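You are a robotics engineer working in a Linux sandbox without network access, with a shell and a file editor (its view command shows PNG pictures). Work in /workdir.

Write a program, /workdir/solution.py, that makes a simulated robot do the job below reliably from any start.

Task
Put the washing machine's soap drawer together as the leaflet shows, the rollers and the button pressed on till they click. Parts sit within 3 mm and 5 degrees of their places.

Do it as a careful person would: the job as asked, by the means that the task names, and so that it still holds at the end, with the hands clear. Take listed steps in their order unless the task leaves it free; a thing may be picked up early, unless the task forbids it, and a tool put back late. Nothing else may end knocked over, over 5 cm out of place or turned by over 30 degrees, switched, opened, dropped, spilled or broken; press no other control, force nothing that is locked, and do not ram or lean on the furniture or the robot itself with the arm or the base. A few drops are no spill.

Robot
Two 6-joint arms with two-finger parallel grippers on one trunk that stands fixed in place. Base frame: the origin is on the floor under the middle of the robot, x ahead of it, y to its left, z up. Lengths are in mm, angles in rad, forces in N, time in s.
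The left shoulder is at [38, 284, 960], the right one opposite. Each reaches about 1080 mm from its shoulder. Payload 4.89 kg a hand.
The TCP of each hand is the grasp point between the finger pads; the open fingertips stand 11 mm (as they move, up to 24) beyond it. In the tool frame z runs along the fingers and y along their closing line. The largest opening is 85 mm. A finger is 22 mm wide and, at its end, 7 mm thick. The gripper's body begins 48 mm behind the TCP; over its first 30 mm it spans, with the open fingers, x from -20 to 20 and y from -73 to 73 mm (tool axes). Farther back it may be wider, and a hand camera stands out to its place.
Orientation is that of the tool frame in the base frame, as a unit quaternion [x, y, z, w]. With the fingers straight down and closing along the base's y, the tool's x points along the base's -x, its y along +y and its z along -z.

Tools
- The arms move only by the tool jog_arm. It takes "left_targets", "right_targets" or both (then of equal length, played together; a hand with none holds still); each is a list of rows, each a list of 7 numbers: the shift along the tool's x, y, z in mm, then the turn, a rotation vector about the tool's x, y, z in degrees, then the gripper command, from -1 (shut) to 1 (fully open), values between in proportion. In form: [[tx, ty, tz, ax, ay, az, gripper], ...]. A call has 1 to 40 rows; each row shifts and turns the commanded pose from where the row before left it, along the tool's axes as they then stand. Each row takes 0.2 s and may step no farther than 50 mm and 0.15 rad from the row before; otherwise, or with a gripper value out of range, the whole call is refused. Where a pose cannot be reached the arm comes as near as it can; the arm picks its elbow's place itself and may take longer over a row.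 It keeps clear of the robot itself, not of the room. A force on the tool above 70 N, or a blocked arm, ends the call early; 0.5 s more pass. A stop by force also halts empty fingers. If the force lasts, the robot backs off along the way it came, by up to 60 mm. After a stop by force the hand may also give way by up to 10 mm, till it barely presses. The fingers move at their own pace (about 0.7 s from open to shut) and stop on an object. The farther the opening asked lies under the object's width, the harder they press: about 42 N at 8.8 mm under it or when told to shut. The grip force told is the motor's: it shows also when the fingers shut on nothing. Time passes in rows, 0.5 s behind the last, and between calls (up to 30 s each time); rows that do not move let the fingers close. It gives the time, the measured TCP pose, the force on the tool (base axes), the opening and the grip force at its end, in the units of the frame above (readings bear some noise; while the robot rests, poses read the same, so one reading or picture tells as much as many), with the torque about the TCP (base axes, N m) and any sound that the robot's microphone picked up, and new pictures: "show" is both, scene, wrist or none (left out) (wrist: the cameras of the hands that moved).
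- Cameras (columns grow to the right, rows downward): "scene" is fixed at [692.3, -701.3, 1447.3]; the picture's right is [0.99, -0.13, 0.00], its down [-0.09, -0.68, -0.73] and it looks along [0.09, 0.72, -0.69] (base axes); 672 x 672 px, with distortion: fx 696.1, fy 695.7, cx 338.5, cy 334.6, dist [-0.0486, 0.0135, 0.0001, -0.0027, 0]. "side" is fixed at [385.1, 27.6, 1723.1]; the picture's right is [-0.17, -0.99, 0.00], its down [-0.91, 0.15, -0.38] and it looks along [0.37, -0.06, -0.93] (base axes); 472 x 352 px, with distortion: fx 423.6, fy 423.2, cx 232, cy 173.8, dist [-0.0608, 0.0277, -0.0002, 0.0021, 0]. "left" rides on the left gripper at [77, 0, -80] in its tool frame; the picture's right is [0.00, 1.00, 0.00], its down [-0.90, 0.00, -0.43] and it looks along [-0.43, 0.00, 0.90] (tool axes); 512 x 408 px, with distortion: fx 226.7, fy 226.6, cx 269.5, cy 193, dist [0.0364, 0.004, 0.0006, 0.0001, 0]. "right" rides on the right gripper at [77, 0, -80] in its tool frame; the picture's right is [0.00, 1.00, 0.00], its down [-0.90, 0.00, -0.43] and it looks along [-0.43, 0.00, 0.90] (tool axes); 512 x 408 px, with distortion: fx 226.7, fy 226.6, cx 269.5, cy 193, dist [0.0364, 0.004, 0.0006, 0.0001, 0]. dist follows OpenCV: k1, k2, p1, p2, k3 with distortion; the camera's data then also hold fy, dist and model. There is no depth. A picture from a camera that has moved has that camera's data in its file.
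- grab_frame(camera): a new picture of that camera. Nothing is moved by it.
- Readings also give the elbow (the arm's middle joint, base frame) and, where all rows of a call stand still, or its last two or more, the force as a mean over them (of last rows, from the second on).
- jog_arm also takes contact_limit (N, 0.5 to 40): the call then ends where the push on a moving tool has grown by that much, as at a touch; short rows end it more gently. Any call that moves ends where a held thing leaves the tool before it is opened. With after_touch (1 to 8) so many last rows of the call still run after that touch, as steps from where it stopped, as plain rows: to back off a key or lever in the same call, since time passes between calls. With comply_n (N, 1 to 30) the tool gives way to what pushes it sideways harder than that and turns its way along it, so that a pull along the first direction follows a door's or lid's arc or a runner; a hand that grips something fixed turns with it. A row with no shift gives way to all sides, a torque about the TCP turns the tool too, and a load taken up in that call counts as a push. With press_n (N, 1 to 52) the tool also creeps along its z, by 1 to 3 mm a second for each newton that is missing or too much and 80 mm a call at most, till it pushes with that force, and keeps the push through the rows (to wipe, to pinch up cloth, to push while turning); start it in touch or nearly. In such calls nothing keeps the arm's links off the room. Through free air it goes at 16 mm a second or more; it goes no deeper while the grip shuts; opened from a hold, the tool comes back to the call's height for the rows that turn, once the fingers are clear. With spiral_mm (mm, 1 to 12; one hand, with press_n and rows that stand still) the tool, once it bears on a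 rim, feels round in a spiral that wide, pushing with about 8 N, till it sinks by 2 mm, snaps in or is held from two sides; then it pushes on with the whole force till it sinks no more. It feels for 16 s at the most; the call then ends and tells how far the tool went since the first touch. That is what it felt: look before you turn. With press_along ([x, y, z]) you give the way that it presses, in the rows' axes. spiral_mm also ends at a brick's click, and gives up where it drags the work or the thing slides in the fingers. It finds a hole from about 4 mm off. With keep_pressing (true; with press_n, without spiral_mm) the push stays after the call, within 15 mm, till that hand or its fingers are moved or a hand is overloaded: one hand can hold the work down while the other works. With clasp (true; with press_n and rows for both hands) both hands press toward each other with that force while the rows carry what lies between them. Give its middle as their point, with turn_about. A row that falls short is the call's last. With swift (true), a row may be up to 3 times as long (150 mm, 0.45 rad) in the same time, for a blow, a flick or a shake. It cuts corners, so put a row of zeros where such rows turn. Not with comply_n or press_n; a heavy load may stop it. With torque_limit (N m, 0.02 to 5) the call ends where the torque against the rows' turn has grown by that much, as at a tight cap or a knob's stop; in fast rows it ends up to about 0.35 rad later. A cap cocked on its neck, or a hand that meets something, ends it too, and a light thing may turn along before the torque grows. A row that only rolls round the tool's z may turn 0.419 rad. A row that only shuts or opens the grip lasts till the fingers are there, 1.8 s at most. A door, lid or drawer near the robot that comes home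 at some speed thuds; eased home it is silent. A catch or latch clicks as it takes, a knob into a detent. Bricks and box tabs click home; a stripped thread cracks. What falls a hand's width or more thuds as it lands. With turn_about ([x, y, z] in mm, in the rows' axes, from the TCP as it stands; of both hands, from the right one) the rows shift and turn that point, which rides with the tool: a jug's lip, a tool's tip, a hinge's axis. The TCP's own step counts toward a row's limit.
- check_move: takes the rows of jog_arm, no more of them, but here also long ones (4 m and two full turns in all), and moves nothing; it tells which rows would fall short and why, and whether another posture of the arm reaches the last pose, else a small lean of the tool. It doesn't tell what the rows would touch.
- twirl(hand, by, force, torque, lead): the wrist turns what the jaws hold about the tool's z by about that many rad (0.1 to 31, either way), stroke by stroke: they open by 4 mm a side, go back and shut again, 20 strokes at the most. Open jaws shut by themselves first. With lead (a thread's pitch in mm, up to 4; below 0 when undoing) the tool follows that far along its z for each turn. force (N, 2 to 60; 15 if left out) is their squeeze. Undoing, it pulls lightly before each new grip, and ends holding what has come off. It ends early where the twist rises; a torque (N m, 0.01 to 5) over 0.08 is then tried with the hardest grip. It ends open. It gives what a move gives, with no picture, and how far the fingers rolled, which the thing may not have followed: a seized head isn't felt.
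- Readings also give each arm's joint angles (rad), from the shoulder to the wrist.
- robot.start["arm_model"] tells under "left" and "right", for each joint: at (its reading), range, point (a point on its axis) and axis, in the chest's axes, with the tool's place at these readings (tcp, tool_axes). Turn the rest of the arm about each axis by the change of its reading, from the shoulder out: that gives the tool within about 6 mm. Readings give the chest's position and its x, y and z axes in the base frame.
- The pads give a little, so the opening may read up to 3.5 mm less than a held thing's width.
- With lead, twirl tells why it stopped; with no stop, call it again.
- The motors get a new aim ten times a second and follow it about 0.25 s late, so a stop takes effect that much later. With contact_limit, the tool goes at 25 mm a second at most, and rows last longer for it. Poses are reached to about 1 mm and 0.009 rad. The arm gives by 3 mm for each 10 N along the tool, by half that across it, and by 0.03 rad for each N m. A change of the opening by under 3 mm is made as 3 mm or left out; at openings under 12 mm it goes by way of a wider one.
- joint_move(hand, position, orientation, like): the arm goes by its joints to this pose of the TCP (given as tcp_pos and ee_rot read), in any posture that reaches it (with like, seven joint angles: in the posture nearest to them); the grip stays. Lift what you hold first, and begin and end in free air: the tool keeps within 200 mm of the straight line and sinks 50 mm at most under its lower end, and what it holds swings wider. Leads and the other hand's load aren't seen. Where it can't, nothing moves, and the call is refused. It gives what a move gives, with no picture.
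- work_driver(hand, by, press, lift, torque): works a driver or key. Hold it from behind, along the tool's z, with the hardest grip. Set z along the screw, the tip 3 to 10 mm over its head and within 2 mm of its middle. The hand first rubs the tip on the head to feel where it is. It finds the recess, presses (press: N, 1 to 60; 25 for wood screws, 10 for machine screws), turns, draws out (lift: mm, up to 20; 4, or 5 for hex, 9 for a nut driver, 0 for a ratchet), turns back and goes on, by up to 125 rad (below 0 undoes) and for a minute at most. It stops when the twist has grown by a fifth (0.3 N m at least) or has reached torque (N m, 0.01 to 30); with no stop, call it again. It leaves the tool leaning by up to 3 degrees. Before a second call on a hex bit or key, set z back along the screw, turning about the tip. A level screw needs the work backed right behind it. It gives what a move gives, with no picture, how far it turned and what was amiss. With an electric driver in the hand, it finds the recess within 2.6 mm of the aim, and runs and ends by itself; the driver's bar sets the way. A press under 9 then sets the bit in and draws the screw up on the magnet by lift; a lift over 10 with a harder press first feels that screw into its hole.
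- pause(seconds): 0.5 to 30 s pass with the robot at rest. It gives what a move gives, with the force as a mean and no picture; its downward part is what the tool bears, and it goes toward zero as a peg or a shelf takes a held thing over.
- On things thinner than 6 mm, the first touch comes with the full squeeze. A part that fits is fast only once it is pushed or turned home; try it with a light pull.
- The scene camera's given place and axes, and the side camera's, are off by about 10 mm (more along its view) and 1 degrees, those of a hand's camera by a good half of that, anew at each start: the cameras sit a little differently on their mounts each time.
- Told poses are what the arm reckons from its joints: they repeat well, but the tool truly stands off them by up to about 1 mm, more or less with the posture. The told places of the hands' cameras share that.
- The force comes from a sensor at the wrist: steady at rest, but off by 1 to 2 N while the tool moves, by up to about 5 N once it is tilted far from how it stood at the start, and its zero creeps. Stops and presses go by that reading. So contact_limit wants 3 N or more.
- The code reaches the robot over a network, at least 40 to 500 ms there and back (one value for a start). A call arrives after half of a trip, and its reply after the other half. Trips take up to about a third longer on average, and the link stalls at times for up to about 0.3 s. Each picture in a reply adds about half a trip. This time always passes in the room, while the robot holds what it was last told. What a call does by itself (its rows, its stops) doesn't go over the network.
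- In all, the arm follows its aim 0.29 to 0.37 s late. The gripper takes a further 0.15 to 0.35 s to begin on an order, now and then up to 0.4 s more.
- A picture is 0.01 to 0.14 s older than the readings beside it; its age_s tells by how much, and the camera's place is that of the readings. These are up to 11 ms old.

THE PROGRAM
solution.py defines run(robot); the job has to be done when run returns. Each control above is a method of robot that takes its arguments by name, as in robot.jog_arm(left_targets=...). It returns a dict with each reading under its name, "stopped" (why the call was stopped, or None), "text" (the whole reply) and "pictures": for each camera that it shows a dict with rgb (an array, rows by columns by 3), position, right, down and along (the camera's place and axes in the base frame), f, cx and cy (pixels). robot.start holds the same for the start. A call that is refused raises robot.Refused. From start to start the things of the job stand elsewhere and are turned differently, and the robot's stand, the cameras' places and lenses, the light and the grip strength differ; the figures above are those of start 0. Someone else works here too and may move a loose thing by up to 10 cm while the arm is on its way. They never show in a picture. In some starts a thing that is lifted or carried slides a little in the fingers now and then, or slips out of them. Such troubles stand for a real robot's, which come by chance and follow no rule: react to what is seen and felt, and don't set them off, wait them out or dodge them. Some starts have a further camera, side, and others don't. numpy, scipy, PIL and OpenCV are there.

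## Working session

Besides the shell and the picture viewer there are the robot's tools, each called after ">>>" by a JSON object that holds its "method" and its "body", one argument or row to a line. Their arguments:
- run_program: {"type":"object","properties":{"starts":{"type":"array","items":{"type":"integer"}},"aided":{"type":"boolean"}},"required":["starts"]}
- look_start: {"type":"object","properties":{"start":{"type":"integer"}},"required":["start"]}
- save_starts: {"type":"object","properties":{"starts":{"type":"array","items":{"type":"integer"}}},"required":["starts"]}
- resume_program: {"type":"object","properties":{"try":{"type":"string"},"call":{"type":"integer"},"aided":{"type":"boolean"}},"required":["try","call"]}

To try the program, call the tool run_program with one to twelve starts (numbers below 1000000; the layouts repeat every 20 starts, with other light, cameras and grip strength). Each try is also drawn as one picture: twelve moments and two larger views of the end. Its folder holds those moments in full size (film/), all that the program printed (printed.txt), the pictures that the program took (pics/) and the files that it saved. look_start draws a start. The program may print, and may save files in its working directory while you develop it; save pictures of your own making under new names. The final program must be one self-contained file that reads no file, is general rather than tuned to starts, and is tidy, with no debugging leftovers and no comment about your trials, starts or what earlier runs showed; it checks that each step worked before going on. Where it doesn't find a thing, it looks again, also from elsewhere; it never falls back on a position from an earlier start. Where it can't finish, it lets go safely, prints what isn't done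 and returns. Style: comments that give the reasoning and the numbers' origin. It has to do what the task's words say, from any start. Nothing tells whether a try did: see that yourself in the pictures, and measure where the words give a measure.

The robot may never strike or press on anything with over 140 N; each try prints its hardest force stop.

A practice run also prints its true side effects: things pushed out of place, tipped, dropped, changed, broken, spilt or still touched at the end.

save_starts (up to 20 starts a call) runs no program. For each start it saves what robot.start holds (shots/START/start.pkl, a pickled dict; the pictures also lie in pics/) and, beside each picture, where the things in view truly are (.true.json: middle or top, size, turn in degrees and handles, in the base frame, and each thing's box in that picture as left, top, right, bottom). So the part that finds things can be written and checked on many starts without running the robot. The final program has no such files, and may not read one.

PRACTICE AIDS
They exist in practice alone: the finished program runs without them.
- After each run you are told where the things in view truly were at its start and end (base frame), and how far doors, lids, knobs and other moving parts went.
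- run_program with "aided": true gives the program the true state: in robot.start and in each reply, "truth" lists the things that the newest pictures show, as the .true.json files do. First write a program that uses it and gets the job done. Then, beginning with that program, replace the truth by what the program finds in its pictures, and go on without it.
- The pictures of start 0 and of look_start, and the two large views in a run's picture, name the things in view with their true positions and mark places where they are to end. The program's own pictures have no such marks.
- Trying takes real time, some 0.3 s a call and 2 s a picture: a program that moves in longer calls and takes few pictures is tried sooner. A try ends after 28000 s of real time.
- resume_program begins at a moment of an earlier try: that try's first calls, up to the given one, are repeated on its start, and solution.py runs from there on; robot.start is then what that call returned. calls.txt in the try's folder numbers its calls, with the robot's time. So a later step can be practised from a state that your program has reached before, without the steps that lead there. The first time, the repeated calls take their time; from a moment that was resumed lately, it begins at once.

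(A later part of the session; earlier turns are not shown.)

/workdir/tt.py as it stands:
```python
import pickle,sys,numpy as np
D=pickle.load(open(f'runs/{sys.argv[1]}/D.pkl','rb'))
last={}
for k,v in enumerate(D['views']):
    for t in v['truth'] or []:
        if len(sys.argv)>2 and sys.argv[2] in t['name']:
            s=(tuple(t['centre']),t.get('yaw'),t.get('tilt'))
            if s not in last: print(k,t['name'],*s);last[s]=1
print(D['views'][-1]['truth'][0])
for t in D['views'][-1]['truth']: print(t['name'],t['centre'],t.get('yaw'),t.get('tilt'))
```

```bash
cd /workdir && grep -v "   push" runs/018_start119/log.txt | cut -c1-150 | sed -n '/checkpoint.*left roller/,/checkpoint.*panel/p'; python tt.py 018_start119 roller | head -50
```

```text
[86] checkpoint 225 left roller
[86] ===== left roller left 6.43 <-12.9 0.0 30.6 yaw 0.0 lean [  0. -32.]>
[87] confirm 0.73 0.74 86 <720.89 -350.84 741.78 yaw -1.52 rv [-0. -0.]>
[88] confirm 0.76 0.79 81 <721.97 -351.79 741.84 yaw -1.84 rv [-0. -0.]>
[88] gripped 17.60 [ 1.05  0.49 -0.17] [ 0.24 -0.2   0.49 -0.32  0.01  0.25]
[89]    other 0.01 [-1.01  0.28  1.02 -0.   -0.82  0.  ]
[89] held 0.84 [-0.21  0.22 -0.08 -0.    0.03  0.  ] 17.60
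[89] seat 0.45 0 (0 0)
[90]    other 0.01 [-0.06  0.23 -0.49 -0.    1.33  0.  ]
[90] held 0.87 [-0.26  0.26 -0.15  0.    0.02 -0.  ] 17.60
[90] shell 0.82 536 [ 0.09  0.46 -0.58 -0.03  0.03  0.24]
[91]    other 0.00 [-0.22  0.19  0.43  0.02  0.21 -0.01]
[91] held 0.85 [ 0.01  0.19  0.1   0.01  0.01 -0.01] 17.60
[91] shell 0.66 381 [ 0.02  0.6  -0.05  0.02  0.02 -0.21]
[91] lowered True <0.69 0.05 10.25 yaw -0.08 rv [ 0.12 -0.22]> [ 0.65 -0.79  0.55] stopped in row 6 (left hand): the force on the tool changed by as m
[91] wedged? [ 0.32 -0.08  0.17]
[91] on a rim <-0.82 0.66 12.03 yaw -0.10 rv [ 0.04 -0.14]>
[91] seat 0.45 0 (0 0)
[92]    other 0.21 [-0.53  0.19  1.1   0.07 -8.96 -0.04]
[92] SLID
[92] held 0.79 [ 0.  0.  0. -0.  0. -0.] 17.60
[92] shell 0.82 535 [ 0.6  -0.03  0.09 -0.01 -0.01  0.33]
[93]    other 0.01 [ 0.81  0.07 -1.27  0.03  1.95 -0.01]
[93] held 0.74 [ 0.08  0.1  -0.    0.03 -0.   -0.01] 17.60
[93] shell 0.87 396 [-0.21  0.36 -0.09  0.01  0.02 -0.1 ]
[93] lowered True <-0.42 0.57 10.68 yaw 0.13 rv [0.04 0.25]> [-0.34 -0.09  0.82] stopped in row 6 (left hand): the force on the tool changed by as muc
[93] wedged? [-0.38 -0.19 -1.13]
[93] on a rim <-0.57 0.62 14.02 yaw 0.07 rv [ 0.13 -0.01]>
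[93] seat 0.43 0 (1 0)
[94]    other 0.00 [-0.52  0.27  0.72  0.1   0.36 -0.04]
[94] held 0.72 [-0.03  0.26  0.06  0.06  0.01 -0.02] 17.60
[94] shell 0.84 522 [ 0.43  0.02  0.07 -0.03 -0.04  0.11]
[95]    other 0.00 [ 0.13  0.1  -0.17  0.05  0.15 -0.02]
[95] held 0.78 [ 0.03  0.11 -0.02  0.03  0.   -0.01] 17.60
[95] shell 0.84 394 [-0.25  0.07 -0.1   0.03  0.03 -0.13]
[95] lowered True <-0.41 -0.19 10.78 yaw 0.09 rv [ 0.13 -0.  ]> [ 0.22 -0.18  0.92] stopped in row 6 (left hand): the force on the tool changed by as 
[95] wedged? [ 0.47 -0.01 -0.13]
[95] on a rim <-0.42 -0.39 13.55 yaw 0.01 rv [ 0.14 -0.34]>
[95] seat 0.43 0 (-1 0)
[96]    other 0.01 [-0.75  0.13  0.54  0.08  0.21 -0.04]
[96] held 0.71 [-0.22  0.1  -0.13  0.05  0.01 -0.02] 17.60
[96] shell 0.86 521 [ 0.19 -0.27  0.1  -0.03 -0.03  0.06]
[97]    other 0.00 [ 0.35  0.05 -0.85  0.05 -0.19 -0.02]
[97] held 0.76 [-0.1   0.08 -0.18  0.03 -0.01 -0.01] 17.60
[97] shell 0.86 396 [-0.21  0.13 -0.07  0.03  0.04 -0.08]
[97] lowered True <-0.30 -0.04 10.93 yaw 0.11 rv [0.13 0.15]> [-0.23 -0.99  0.51] stopped in row 5 (left hand): the force on the tool changed by as mu
[97] wedged? [-0.84 -0.67 -0.33]
[97] on a rim <-0.40 0.14 14.06 yaw -0.40 rv [ 0.07 -0.01]>
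[97] seat 0.43 0 (0 1)
[98]    other 0.00 [-0.54  0.21  0.49  0.07 -0.29 -0.03]
[98] held 0.72 [-0.16  0.18 -0.09  0.04 -0.   -0.02] 17.60
[98] shell 0.87 517 [ 0.45 -0.03  0.11 -0.03 -0.03  0.03]
[99]    other 0.01 [-0.35  0.25 -0.19  0.07 -0.68 -0.03]
[99] held 0.69 [-0.27  0.25 -0.35  0.03 -0.01 -0.01] 17.60
[99] shell 0.82 395 [-0.16 -0.41 -0.15  0.03  0.03 -0.07]
[99] lowered True <0.56 0.45 11.15 yaw -0.27 rv [ 0.13 -0.11]> [-0.55 -0.04  0.89] stopped in row 5 (left hand): the force on the tool changed by as m
[99] wedged? [ 0.31 -0.16 -0.51]
[99] on a rim <0.08 -0.83 14.22 yaw -0.24 rv [ 0.28 -0.43]>
[99] seat 0.44 0 (0 -1)
[100]    other 0.01 [-0.49 -0.09  0.62  0.03 -0.7  -0.01]
[100] held 0.73 [-0.09 -0.12 -0.02  0.01 -0.02 -0.01] 17.60
[100] shell 0.86 514 [-0.08  0.51  0.2  -0.02 -0.02 -0.01]
[101]    other -0.00 [-0.23  0.14  0.27  0.05 -1.05 -0.02]
[101] held 0.71 [-0.09  0.14 -0.12  0.02 -0.03 -0.01] 17.60
[101] shell 0.82 399 [-0.12  0.09 -0.17  0.02  0.01 -0.08]
[101] lowered True <0.67 0.16 9.07 yaw 0.19 rv [0.32 0.14]> [ 0.4  -0.29 -0.06] stopped in row 6 (left hand): the force on the tool changed by as much
[101] pushed <0.06 0.09 -0.97 yaw 0.11 rv [ 0.32 -0.19]>
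[103] shell 0.73 1175 [ 0.23  1.1  -0.   -0.01 -0.    0.71]
[103] inspect 0.57 1.00 144 [ 0.1  -0.86 -0.2  -1.12 -0.06  0.21]
[103] checkpoint 298 right roller
[103] ===== right roller right 2.78 <-0.0 0.0 28.4 yaw 0.0 lean [ 0. -0.]>
[104] confirm 0.89 0.90 77 <705.58 -231.10 743.52 yaw 1.39 rv [-0. -0.]>
[105] confirm 0.88 0.97 90 <705.67 -230.80 744.06 yaw 2.37 rv [-0. -0.]>
[105] gripped 17.90 [ 0.21 -0.1   0.35] [-0.37  0.11  0.63  0.   -0.11  0.08]
[106]    other 0.02 [ 0.06 -0.01  0.13  0.01 -1.57  0.  ]
[106] held 0.81 [ 0.11 -0.05  0.13  0.01 -0.1  -0.  ] 17.90
[106] seat 1.63 0 (0 0)
[107]    other 0.04 [-0.8   0.09  1.52  0.02  0.32  0.  ]
[107] held 0.74 [ 0.07  0.05  0.24  0.02 -0.05 -0.  ] 17.90
[107] shell 0.95 328 [-0.07 -0.75  0.6   0.01 -0.02 -0.2 ]
[108]    other 0.02 [-0.69  0.36  0.82 -0.02 -1.41 -0.  ]
[108] held 0.77 [-0.06  0.28 -0.   -0.   -0.06  0.  ] 17.90
[108] shell 0.98 147 [ 0.1   0.19  0.08  0.   -0.02 -0.02]
[108] lowered True <-0.02 -0.53 10.73 yaw -0.10 rv [0.11 0.29]> [ 0.21  0.2  -0.18] stopped in row 6 (right hand): the force on the tool changed by as
[108] wedged? [ 0.26 -0.07 -0.24]
[108] on a rim <0.14 -0.30 13.53 yaw -0.10 rv [-0.23 -0.18]>
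[108] seat 1.56 0 (0 0)
[109]    other 0.02 [-0.88  0.22  1.08 -0.   -1.07 -0.  ]
[109] held 0.74 [-0.08  0.14  0.04  0.01 -0.04 -0.  ] 17.90
[109] shell 0.95 320 [0.01 0.04 0.02 0.01 0.01 0.04]
[110]    other 0.02 [-0.77  0.26  0.84 -0.01 -1.21 -0.  ]
[110] held 0.75 [-0.07  0.18 -0.02  0.   -0.05 -0.  ] 17.90
[110] shell 0.99 142 [-0.05 -0.05 -0.03 -0.01 -0.01  0.05]
[110] lowered True <0.32 0.25 2.06 yaw 0.30 rv [ 0.08 -0.35]> [ 0.3  -0.11  1.02] stopped in row 7 (right hand): the force on the tool changed by as m
[110] pushed <-0.18 0.09 0.86 yaw 0.30 rv [-0.08 -0.34]>
[112] shell 0.87 995 [ 0.09 -0.48  0.21 -0.01 -0.02 -0.13]
[112] inspect 0.93 1.00 155 [-0.01  0.14  0.59  1.55 -0.09  0.15]
[112] checkpoint 329 button
[112] ===== button right 2.65 <-2.8 0.0 29.6 yaw 0.0 lean [ 0. -8.]>
[113] confirm 0.78 0.78 91 <711.73 -290.40 745.75 yaw 1.19 rv [-0. -0.]>
[114] confirm 0.96 0.96 89 <711.84 -290.55 744.93 yaw 3.62 rv [-0. -0.]>
[114] gripped 22.10 [ 0.59 -0.24  0.59] [-0.28  0.16 -0.05 -0.16  0.2  -0.04]
[115] held 0.92 [-0.02  0.2   0.01  0.01 -0.09 -0.  ] 22.10
[115] seat 0.69 0 (0 0)
[116]    other 0.01 [-0.6   0.26  0.96 -0.   -0.79  0.  ]
[116] held 0.82 [ 0.03  0.19  0.08 -0.01  0.    0.  ] 22.10
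[116] shell 0.90 361 [-0.2   0.43 -0.45  0.    0.03 -0.02]
[117]    other 0.01 [-0.73  0.17  1.06 -0.04 -0.48  0.  ]
[117] held 0.87 [-0.05  0.1   0.16 -0.02 -0.    0.  ] 22.10
[117] shell 0.87 247 [ 0.05 -0.14  0.16  0.02 -0.01  0.01]
[117] lowered True <0.01 0.01 7.26 yaw -0.17 rv [-0.03  0.14]> [-0.26  0.14 -0.05] stopped in row 6 (right hand): the force on the tool changed by as 
[117] pushed <0.51 -0.04 1.79 yaw -0.04 rv [-0.01 -0.45]>
[119] shell 0.92 656 [ 0.28  0.04  0.02 -0.01 -0.    0.04]
[119] inspect 0.81 0.96 185 [-0.32  0.14  2.38  0.94 -0.71  0.02]
[120] shell 0.87 258 [-0.01 -0.1   0.03 -0.    0.   -0.02]
[120] touch right <898.1 -30.4 817.7 yaw 17.8 lean [  4.9 -15.2]> 1.76
[120] pressed 0.26 [-3.5  -1.02 17.28] 1
[122] shell 0.93 562 [-0.01  0.05 -0.06  0.01  0.    0.04]
[122] inspect 0.83 0.96 170 [ 0.12 -0.06  0.3   0.27 -0.   -0.1 ]
[122] checkpoint 364 panel
0 black guide roller (705.0, -231.0, 751.0) -83.0 0
0 black guide roller (719.0, -350.0, 751.0) -83.0 0
89 black guide roller (720.0, -350.0, 836.0) -84.0 0
90 black guide roller (893.0, 59.0, 837.0) -125.0 0
91 black guide roller (892.0, 60.0, 788.0) -125.0 0
92 black guide roller (893.0, 60.0, 836.0) -126.0 8
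93 black guide roller (893.0, 62.0, 788.0) -126.0 2
94 black guide roller (892.0, 62.0, 837.0) -126.0 1
95 black guide roller (892.0, 63.0, 788.0) -126.0 1
96 black guide roller (893.0, 61.0, 837.0) -126.0 1
97 black guide roller (893.0, 63.0, 788.0) -126.0 1
98 black guide roller (892.0, 62.0, 837.0) -127.0 2
99 black guide roller (893.0, 62.0, 788.0) -127.0 2
100 black guide roller (892.0, 62.0, 836.0) -127.0 2
101 black guide roller (892.0, 62.0, 789.0) -127.0 2
102 black guide roller (892.0, 61.0, 770.0) -127.0 0
106 black guide roller (705.0, -231.0, 835.0) -83.0 0
107 black guide roller (902.0, -121.0, 835.0) 6.0 0
108 black guide roller (901.0, -122.0, 786.0) 6.0 0
109 black guide roller (902.0, -123.0, 835.0) 6.0 0
110 black guide roller (901.0, -123.0, 785.0) 6.0 0
111 black guide roller (901.0, -123.0, 770.0) 6.0 0
118 black guide roller (902.0, -123.0, 770.0) 6.0 0
{'name': 'soap drawer shell', 'centre': [804.0, -36.0, 765.0], 'size': [204.0, 224.0, 50.0], 'yaw': -87.0, 'tilt': 0, 'foot_top_z': [740.0, 790.0]}
soap drawer shell [804.0, -36.0, 765.0] -87.0 0
blue softener insert [755.0, -39.0, 766.0] -87.0 0
white siphon tube [841.0, -35.0, 780.0] -109.0 0
blue softener cover [755.0, -39.0, 788.0] -87.0 0
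pink bleach insert [841.0, -35.0, 766.0] -87.0 0
white siphon tube [756.0, -39.0, 780.0] -106.0 0
pink bleach cover [841.0, -35.0, 789.0] -87.0 0
blue liquid flap [834.0, 16.0, 772.0] -87.0 0
grey prewash comb [789.0, -87.0, 772.0] -87.0 0
white front panel [691.0, -42.0, 774.0] -87.0 0
black guide roller [902.0, -123.0, 770.0] 6.0 0
black guide roller [892.0, 61.0, 770.0] -127.0 0
orange release button [894.0, -31.0, 784.0] -67.0 0
cup tray [773.0, 204.0, 746.0] -84.0 0
panel tray [772.0, -283.0, 749.0] -83.0 0
soap drawer leaflet [1115.0, -44.0, 873.0] -84.0 0
```

```bash
cd /workdir && ls && wc -l src/*.py && cat mk.sh dbg.py exp6.py ed.py
```

```text
P12.pkl
ba.py
body.py
chk.py
dbg.py
dev.py
dims.py
ed.py
exp1.py
exp2.py
exp3.py
exp4.py
exp5.py
exp6.py
exp7.py
held.pkl
lay.py
lg.sh
lib0.py
mk.sh
mont.py
ortho.py
pics
runs
shots
solution.py
src
src_016
src_v1
start0
sv.py
t1.py
t10.py
t11.py
t12.py
t13.py
t14.py
t15.py
t2.py
t3.py
t4.py
t5.py
t6.py
t7.py
t8.py
t9.py
tr.py
tt.py
v
  180 src/a_geom.py
  139 src/b_parts.py
  152 src/c_vision.py
  178 src/d_search.py
  187 src/e_hand.py
  244 src/f_bench.py
  145 src/g_plan.py
  339 src/h_job.py
 1564 total
#!/bin/bash
cat /workdir/src/*.py "$@" > /workdir/solution.py

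# ---- development only ----
import pickle, time
np.set_printoptions(precision=2, suppress=True, linewidth=220)
def _f(a):
    if isinstance(a, np.ndarray) and a.shape == (4, 4):
        if a[2, 2] < -0.3: return '<%.1f %.1f %.1f yaw %.1f lean %s>' % (*a[:3, 3], yaw_of(turn(*-lean_of(a)) @ a @ DOWN), lean_of(a)[:2].round(1))
        return '<%.2f %.2f %.2f yaw %.2f rv %s>' % (*a[:3, 3], yaw_of(a), rotvec(a @ turn(0, 0, -yaw_of(a)))[:2])
    if isinstance(a, (float, np.floating)): return '%.2f' % a
    if isinstance(a, (tuple, list)): return '(' + ' '.join(_f(b) for b in a) + ')'
    return str(a)
VIEWS = []
LOG = open("log.txt", "w")
def note(*a): print('[%d]' % (len(VIEWS) - 1), *[_f(b) for b in a], file=LOG, flush=True)
_vi = View.__init__
def _init(self, picture, hand, tool, width):
    _vi(self, picture, hand, tool, width)
    self.index = len(VIEWS)
    VIEWS.append(dict(picture, hand=hand.name, tcp=tool[:3, 3].copy(), R=tool[:3, :3].copy(), w=width, mount=hand.mount.copy(),
                      truth=hand.reply.get('truth') if hasattr(hand, 'reply') else None))
View.__init__ = _init
def dump(**extra): pickle.dump(dict(views=VIEWS, **extra), open('D.pkl', 'wb'))
class Counting:
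    def __init__(s, robot): s._r = robot; s.n = 0; s.start = robot.start; s.Refused = robot.Refused
    def __getattr__(s, name):
        f = getattr(s._r, name)
        def call(*a, **k):
            s.n += 1; return f(*a, **k)
        return call
STATES = {}
def checkpoint(b, tag):
    n = b.hands[0].robot.n
    STATES[n] = dict(tag=tag, hands=[{k: getattr(h, k) for k in ('mount', 'table', 'aim', 'opening')} for h in b.hands], shell=b.shell.pose,
                     parts=[(p.pose, p.fitted) for p in b.parts], trays=b.trays)
    STATES[n]['trays'] = [(s.corners.max(0)[:2], p) for s, p in b.trays]
    note('checkpoint', n, tag); pickle.dump(STATES, open('S.pkl', 'wb'))
def restore(b, run, n):
    s = pickle.load(open('/workdir/runs/%s/S.pkl' % run, 'rb'))[n]
    for h, d in zip(b.hands, s['hands']): h.__dict__.update(d)
    b.shell.pose = s['shell']; b.trays = [(tray(*c), p) for c, p in s['trays']]
    for p, (pose, f) in zip(b.parts, s['parts']): p.pose, p.fitted = pose, f
    b.hands[0].robot.n = n
_ll = Load.look
def _look(self, *a, **k):
    v = _ll(self, *a, **k)
    VIEWS[-1]['belief'] = (self.thing.name, v.tool @ self.held, self.taken)
    return v
Load.look = _look
RESUME=None
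def run(robot):
    b=Job(Counting(robot));s0=None;t0=time.time()
    try:
        if RESUME: restore(b,*RESUME)
        else:
            b.survey();s0=b.shell.pose
            checkpoint(b,'draw')
            try: b.draw_shell_nearer()
            except Trouble as e: note('TROUBLE draw',e);print('draw',e)
        for p in b.parts:
            if p.fitted: continue
            checkpoint(b,p.name)
            b.fit_in(p)
        checkpoint(b,'end')
    except Trouble as e: print('TROUBLE',e)
    finally:
        dump(mounts={h.name:h.mount for h in b.hands},shell=b.shell.pose,shell0=s0)
    b.free_hands()
    for h in b.hands: b.park(h)
    print('real',round(time.time()-t0),'cpu',round(time.process_time()),'views',len(VIEWS))
def sub(path, old, new, count=1):
    s=open(path).read()
    assert s.count(old)==count, (path, old, s.count(old))
    open(path,'w').write(s.replace(old,new))
def between(path, start, end, new):
    s=open(path).read()
    assert s.count(start)==1, (start, s.count(start))
    a=s.index(start); b=s.index(end,a) if end else len(s)
    open(path,'w').write(s[:a]+new+s[b:])
```

```bash
cd /workdir && cat src/a_geom.py src/b_parts.py
```

```text
import collections
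import itertools
import math

import cv2
import numpy as np
from scipy.optimize import least_squares
from scipy.spatial import ConvexHull
from scipy.spatial.transform import Rotation

# ---------------------------------------------------------------------------
# Poses are 4 x 4 matrices; lengths are in mm and angles in degrees.
# ---------------------------------------------------------------------------

UP = np.array([0.0, 0.0, 1.0])


def shift(x=0.0, y=0.0, z=0.0):
    pose = np.eye(4)
    pose[:3, 3] = x, y, z
    return pose


def turn(x=0.0, y=0.0, z=0.0):
    """A turn by the rotation vector (x, y, z)."""
    pose = np.eye(4)
    pose[:3, :3] = Rotation.from_rotvec([x, y, z], degrees=True).as_matrix()
    return pose


def inv(pose):
    return np.linalg.inv(pose)


def apply(pose, points):
    return np.asarray(points, float) @ pose[:3, :3].T + pose[:3, 3]


def rotvec(matrix):
    return Rotation.from_matrix(matrix[:3, :3]).as_rotvec(degrees=True)


def yaw_of(pose):
    return math.degrees(math.atan2(pose[1, 0] - pose[0, 1], pose[0, 0] + pose[1, 1]))


def tilt_of(pose):
    return math.degrees(math.acos(np.clip(pose[2, 2], -1, 1)))


def nudged(pose, step, pivot):
    """The pose turned by step[3:] about the pivot and shifted by step[:3], in outer axes."""
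    return shift(*(pivot + step[:3])) @ turn(*step[3:]) @ shift(*-pivot) @ pose


def step_between(start, end, point):
    """The step for nudged() that takes start to end; the pivot is this point of the body."""
    return np.r_[apply(end, point) - apply(start, point), rotvec(end @ inv(start))]


def unit(vectors):
    vectors = np.asarray(vectors, float)
    return vectors / np.maximum(np.linalg.norm(vectors, axis=-1, keepdims=True), 1e-9)


# ---------------------------------------------------------------------------
# Shapes: unions of convex solids, with points sampled along their edges
# ---------------------------------------------------------------------------

def box(xs, ys, zs):
    return np.array(list(itertools.product(xs, ys, zs)), float)


def ring(radius, z, x=0.0, y=0.0, count=32):
    angles = np.arange(count) * 2 * np.pi / count
    return np.c_[x + radius * np.cos(angles), y + radius * np.sin(angles), np.full(count, z)]


def lathe(*profile, x=0.0, y=0.0, count=32):
    """An upright round solid through these (radius, height) pairs."""
    return np.vstack([ring(radius, z, x, y, count) for radius, z in profile])


def rounded(xs, ys, zs, radius):
    """A box with rounded edges."""
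    angles = np.radians(np.arange(-78.75, 90, 22.5))
    ball = apply(turn(z=11.25), lathe(*zip(np.cos(angles), np.sin(angles)), count=16))
    core = box(*[(low + radius, high - radius) for low, high in (xs, ys, zs)])
    return (core[:, None] + ball * radius / ball.max(0)).reshape(-1, 3)


def rectangle(xs, ys, z):
    return np.array([[xs[0], ys[0], z], [xs[1], ys[0], z], [xs[1], ys[1], z], [xs[0], ys[1], z]], float)


def mirrored(*solids, axis=1):
    """The solids together with their mirror images."""
    return list(solids) + [solid * np.where(np.arange(3) == axis, -1, 1) for solid in solids]


def along(start, end, spacing):
    count = max(1, round(np.linalg.norm(end - start) / spacing))
    return start + (np.arange(count)[:, None] + 0.5) / count * (end - start)


class Shape:
    """Convex solids, each given by its corners, and flat marks (holes, labels) as closed outlines."""

    def __init__(self, solids, marks=(), spacing=2.5, sharp_foot=True):
        hulls = [ConvexHull(corners) for corners in solids]
        self.planes = [np.unique(hull.equations.round(5), axis=0) for hull in hulls]
        self.corners = np.vstack(solids)
        self.middle = (self.corners.min(0) + self.corners.max(0)) / 2
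        self.radius = np.linalg.norm(self.corners - self.middle, axis=1).max()
        edges, skin = [], []
        for hull in hulls:
            for facet, neighbours in enumerate(hull.neighbors):
                corners, normal = hull.points[hull.simplices[facet]], hull.equations[facet, :3]
                skin += self._cover(corners, normal, 2 * spacing)
                for opposite, other in enumerate(neighbours):
                    other_normal = hull.equations[other, :3]
                    if other > facet and normal @ other_normal < 0.9999:
                        start, end = np.delete(corners, opposite, 0)
                        edges += [(point, unit(end - start), normal, other_normal)
                                  for point in along(start, end, spacing)]
        # Where solids join there is no edge to see: a real one has air on three sides.
        edges = np.array(edges)
        point, first, second = edges[:, 0], edges[:, 2], edges[:, 3]
        out, across = unit(first + second), unit(first - second)
        for side in (out, out + 0.3 * across, out - 0.3 * across, across + 0.05 * out, -across + 0.05 * out):
            edges[self.depth(point + 0.3 * side) > -0.001] = np.nan
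        edges = list(edges[np.isfinite(edges).all((1, 2)) & (sharp_foot | (edges[:, 0, 2] > 0.1))])
        for outline, normal in marks:
            for start, end in zip(outline, np.roll(outline, -1, 0)):
                edges += [(point, unit(end - start), normal, normal) for point in along(start, end, spacing)]
        self.points, self.tangents, self.first, self.second = np.array(edges, float).transpose(1, 0, 2)
        bend = (self.first * self.second).sum(1)
        self.is_mark = bend > 0.9999
        self.is_smooth = (bend > 0.85) & ~self.is_mark  # facets of a round face show only in outline
        skin = np.array(skin)
        skin = skin[self.depth(skin[:, 0] + 0.3 * skin[:, 1]) < 0]
        self.skin, self.skin_normals = skin[:, 0], skin[:, 1]

    @staticmethod
    def _cover(corners, normal, spacing):
        """Points spread evenly over a triangle (by a low-discrepancy sequence), with its normal."""
        sides = corners[1:] - corners[0]
        count = max(1, round(np.linalg.norm(np.cross(*sides)) / 2 / spacing ** 2))
        shares = (0.33 + np.arange(count)[:, None] * [0.7549, 0.5698]) % 1
        shares = np.where(shares.sum(1, keepdims=True) > 1, 1 - shares, shares)
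        return [(corners[0] + share @ sides, normal) for share in shares]

    def depth(self, points):
        """How deep each point lies in the shape; below zero, about how far off it is."""
        return np.max([-(points @ planes[:, :3].T + planes[:, 3]).max(1) for planes in self.planes], 0)

    def hides(self, eye, points, grow=-0.15):
        """Which lines of sight pass through the shape, made fatter by grow."""
        hidden = np.zeros(len(points), bool)
        for planes in self.planes:
            at_eye = planes[:, :3] @ eye + planes[:, 3] - grow
            slope = (points - eye) @ planes[:, :3].T
            crossing = -at_eye / np.where(np.abs(slope) < 1e-9, 1e-9, slope)
            enters = np.where(slope <= -1e-9, crossing, 0).max(1)
            leaves = np.where(slope > -1e-9, crossing, 1).min(1)
            hidden |= np.maximum(enters, 0) < np.minimum(leaves, 1)
        return hidden

    def edges_seen(self, eye):
        """Indices of the edge points that show from this place in the shape's own frame."""
        sight = unit(eye - self.points)
        first, second = (sight * self.first).sum(1), (sight * self.second).sum(1)
        facing = np.where(self.is_smooth, first * second < 0, np.maximum(first, second) > 0.03)
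        chosen = np.flatnonzero(facing & (np.abs((sight * self.tangents).sum(1)) < 0.97))
        return chosen[~self.hides(eye, self.points[chosen])]

    def skin_seen(self, eye):
        chosen = np.flatnonzero((unit(eye - self.skin) * self.skin_normals).sum(1) > 0.2)
        return self.skin[chosen[~self.hides(eye, self.skin[chosen])]]


# ---------------------------------------------------------------------------
# The kit. Sizes were measured in close pictures from the hand cameras. Each frame has its
# origin in the middle of the foot; once assembled, all have x from the drawer's front to its
# rear, y to the left and z up.
# ---------------------------------------------------------------------------

TABLE = 740.0                               # rough height of the bench; each hand measures it anew
FLOOR = 4.0                                 # thickness of the shell's floor and of the trays
POCKETS = {"blue": -50.0, "pink": 36.0}     # x of the pockets with the coloured labels
PINS = ((93.0, 92.0), (93.0, -92.0))        # the rollers' pins
POST = (90.0, 0.0)                          # the button's pin

SHELL = Shape(
    [box((-112, -108), (-82, 82), (0, 50)), box((-108, 112), (-78, 78), (0, FLOOR)),
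     box((109, 112), (-78, 78), (0, 40)), lathe((8, 0), (8, 36), x=POST[0]),
     lathe((4, 36), (4, 44.5), x=POST[0], count=16)]
    + mirrored(box((-108, 112), (75, 78), (0, 40)), box((-108, 112), (22.8, 25.8), (0, 34)),
               box((82, 104), (78, 102), (17, 22)), lathe((4, 22), (4, 33.3), x=93, y=92, count=16))
    + [box((x + side * 28.8, x + side * 31.8), (-23, 23), (0, 26)) for x in POCKETS.values() for side in (-1, 1)],
    marks=[(rectangle((x - 22, x + 22), (-17, 17), FLOOR + 0.3), UP) for x in POCKETS.values()],
    spacing=4.0, sharp_foot=False)
INSERT = Shape([box((-28, 28), (-22, 22), (0, 3)), lathe((4, 0), (4, 33), (3, 34), count=16)]
               + mirrored(box((-28, 28), (19, 22), (0, 44))) + mirrored(box((25, 28), (-22, 22), (0, 44)), axis=0))
TUBE = Shape([lathe((8, 0), (8, 58), (6, 60))], spacing=2.0)
COVER = Shape([box((-28, 28), (-22, 22), (7, 13)), box((-24.5, 24.5), (-18.5, 18.5), (0, 7))],
              marks=[(ring(9, 13, count=24), UP), (ring(4.5, 13, 17.5, count=12), UP),
                     (ring(4.5, 13, -17.5, count=12), UP)])
PLATE = Shape([box((-2, 2), (-24, 24), (0, 36)), box((-2, 2), (-11, 11), (0, 56))], spacing=2.0)
HOLDER = Shape(mirrored(box((3, 6), (-15, 15), (0, 14)), axis=0))  # a plate stands in one on its tray
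ROLLER = Shape([lathe((8.9, 0), (8.9, 13), (7, 15))], spacing=2.0)
BUTTON = Shape([lathe((11, 0), (11, 14), (9, 16))], spacing=2.0)
PANEL = Shape([rounded((-10.5, 1.5), (-96, 96), (0, 68), 3), box((1, 7), (-86, 86), (50, 53))]
              + mirrored(box((1, 11), (86, 90), (0, 53)), box((7, 11), (78.7, 86), (0, 53))), spacing=4.0)


def tray(x, y):
    """A tray with these half sizes; its rim is 3 mm thick and 12 mm high."""
    return Shape([box((-x, x), (-y, y), (0, FLOOR))] + mirrored(box((-x, x), (y - 3, y), (0, 12)))
                 + mirrored(box((x - 3, x), (-y, y), (0, 12)), axis=0), spacing=20.0)


X, Y = np.eye(3)[:2]
ROUND = 24  # the fold of round things


class Thing:
    """Something on the bench.

    fold: it looks the same after any of so many equal turns about its z.
    pinches: where it can be held, as (point, closing direction, width).
    """
    shape, fold, pinches = None, 1, ()

    def __init__(self, name, colour):
        self.name, self.colour = name, colour
        self.turns = [turn(z=360 * k / self.fold) for k in range(self.fold)]
        self.pose = None


class Shell(Thing):
    shape, pinches = SHELL, [((-110, 0, 50), X, 4)]


class Part(Thing):
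    """A part that goes straight down onto its seat, a pose in its host's frame.

    Heights above the seat: at 'entry' its foot is level with the first thing it has to pass, below
    'guided' it is past every rim that it could stand on, and from 'spare' down it may be let go.
    probe, firm: the pushes (N) with which it is tried above 'guided', and driven in below. The
    fingers' friction passes on no more than the latter.
    presses: where the shut fingertips can press on it, as (point, closing direction).
    """
    entry = guided = spare = 0
    probe, firm, presses, clicks = 9, 16, (), False

    def __init__(self, name, colour, host, seat):
        super().__init__(name, colour)
        self.host, self.seat = host, seat
        self.handled = self.fitted = self.clicked = self.done = False

    @property
    def home(self):
        return self.host.pose @ self.seat

    def is_in_line(self, pose):
        """Whether in this pose it has entered its seat and needs no more than a push from above."""
        steps = (step_between(self.home @ like, pose, self.shape.middle) for like in self.turns)
        step = min(steps, key=lambda step: abs(step[5]))
        return np.linalg.norm(step[:2]) < 3 and np.linalg.norm(step[3:5]) < 8 and abs(step[5]) < 8 and step[2] < self.guided + 2


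class Insert(Part):
    shape, fold, entry, guided, spare, probe, firm = INSERT, 2, 30, 20.5, 10, 20, 27
    pinches = [((0, 0, 38), Y, 44), ((0, 0, 38), X, 56)]
    presses = [((0, 3.5, 34), Y), ((3.5, 0, 34), X)]  # one fingertip on the pin in its middle


class Tube(Part):
    shape, fold, entry, guided, spare = TUBE, ROUND, 38, 24, 15
    pinches, presses = [((0, 0, 54), Y, 16)], [((0, 0, 60), Y)]


class Cover(Part):
    shape, fold, entry, guided, spare = COVER, 2, 29, 5.5, 5
    pinches = [((0, 0, 10), Y, 44), ((0, 0, 10), X, 56)]
    presses = [((21, 0, 13), X), ((21, 0, 13), Y)]  # beside the tube


class Plate(Part):
    """Held across its tab, it faces the hand's camera and can't cock in its slot."""
    shape, fold, entry, guided, spare = PLATE, 2, 36, 14, 10
    pinches, presses = [((0, 0, 52), Y, 22)], [((0, 0, 56), Y)]


class Roller(Part):
    shape, fold, entry, guided, clicks = ROLLER, ROUND, 12, 8, True
    pinches, presses = [((0, 0, 10), Y, 18)], [((0, 0, 15), Y)]


class Button(Part):
    shape, fold, entry, guided, clicks = BUTTON, ROUND, 9, 5.5, True
    pinches, presses = [((0, 0, 10), Y, 22)], [((0, 0, 16), Y)]


class Panel(Part):
    shape, entry, guided, spare = PANEL, 50, 45, 10
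    pinches, presses = [((-4.5, 0, 62), X, 12)], [((-4.5, 0, 68), Y), ((-4.5, 0, 68), X)]


def leaflet_order(shell):
    """The parts in the order of the leaflet's steps."""
    inserts = [Insert(colour + " insert", colour, shell, shift(POCKETS[colour], 0, FLOOR)) for colour in ("pink", "blue")]
    return (inserts
            + [Tube("tube in the " + insert.name, "white", insert, shift(z=6)) for insert in inserts]
            + [Cover(insert.colour + " cover", insert.colour, insert, shift(z=38)) for insert in inserts]
            + [Plate("comb", "grey", shell, shift(-18, -50.4, FLOOR)), Plate("flap", "blue", shell, shift(32, 50.4, FLOOR))]
            + [Roller(side + " roller", "black", shell, shift(*pin, 22)) for side, pin in zip(("left", "right"), PINS)]
            + [Button("button", "orange", shell, shift(*POST, 36)), Panel("panel", "white", shell, shift(x=-114.3))])
```

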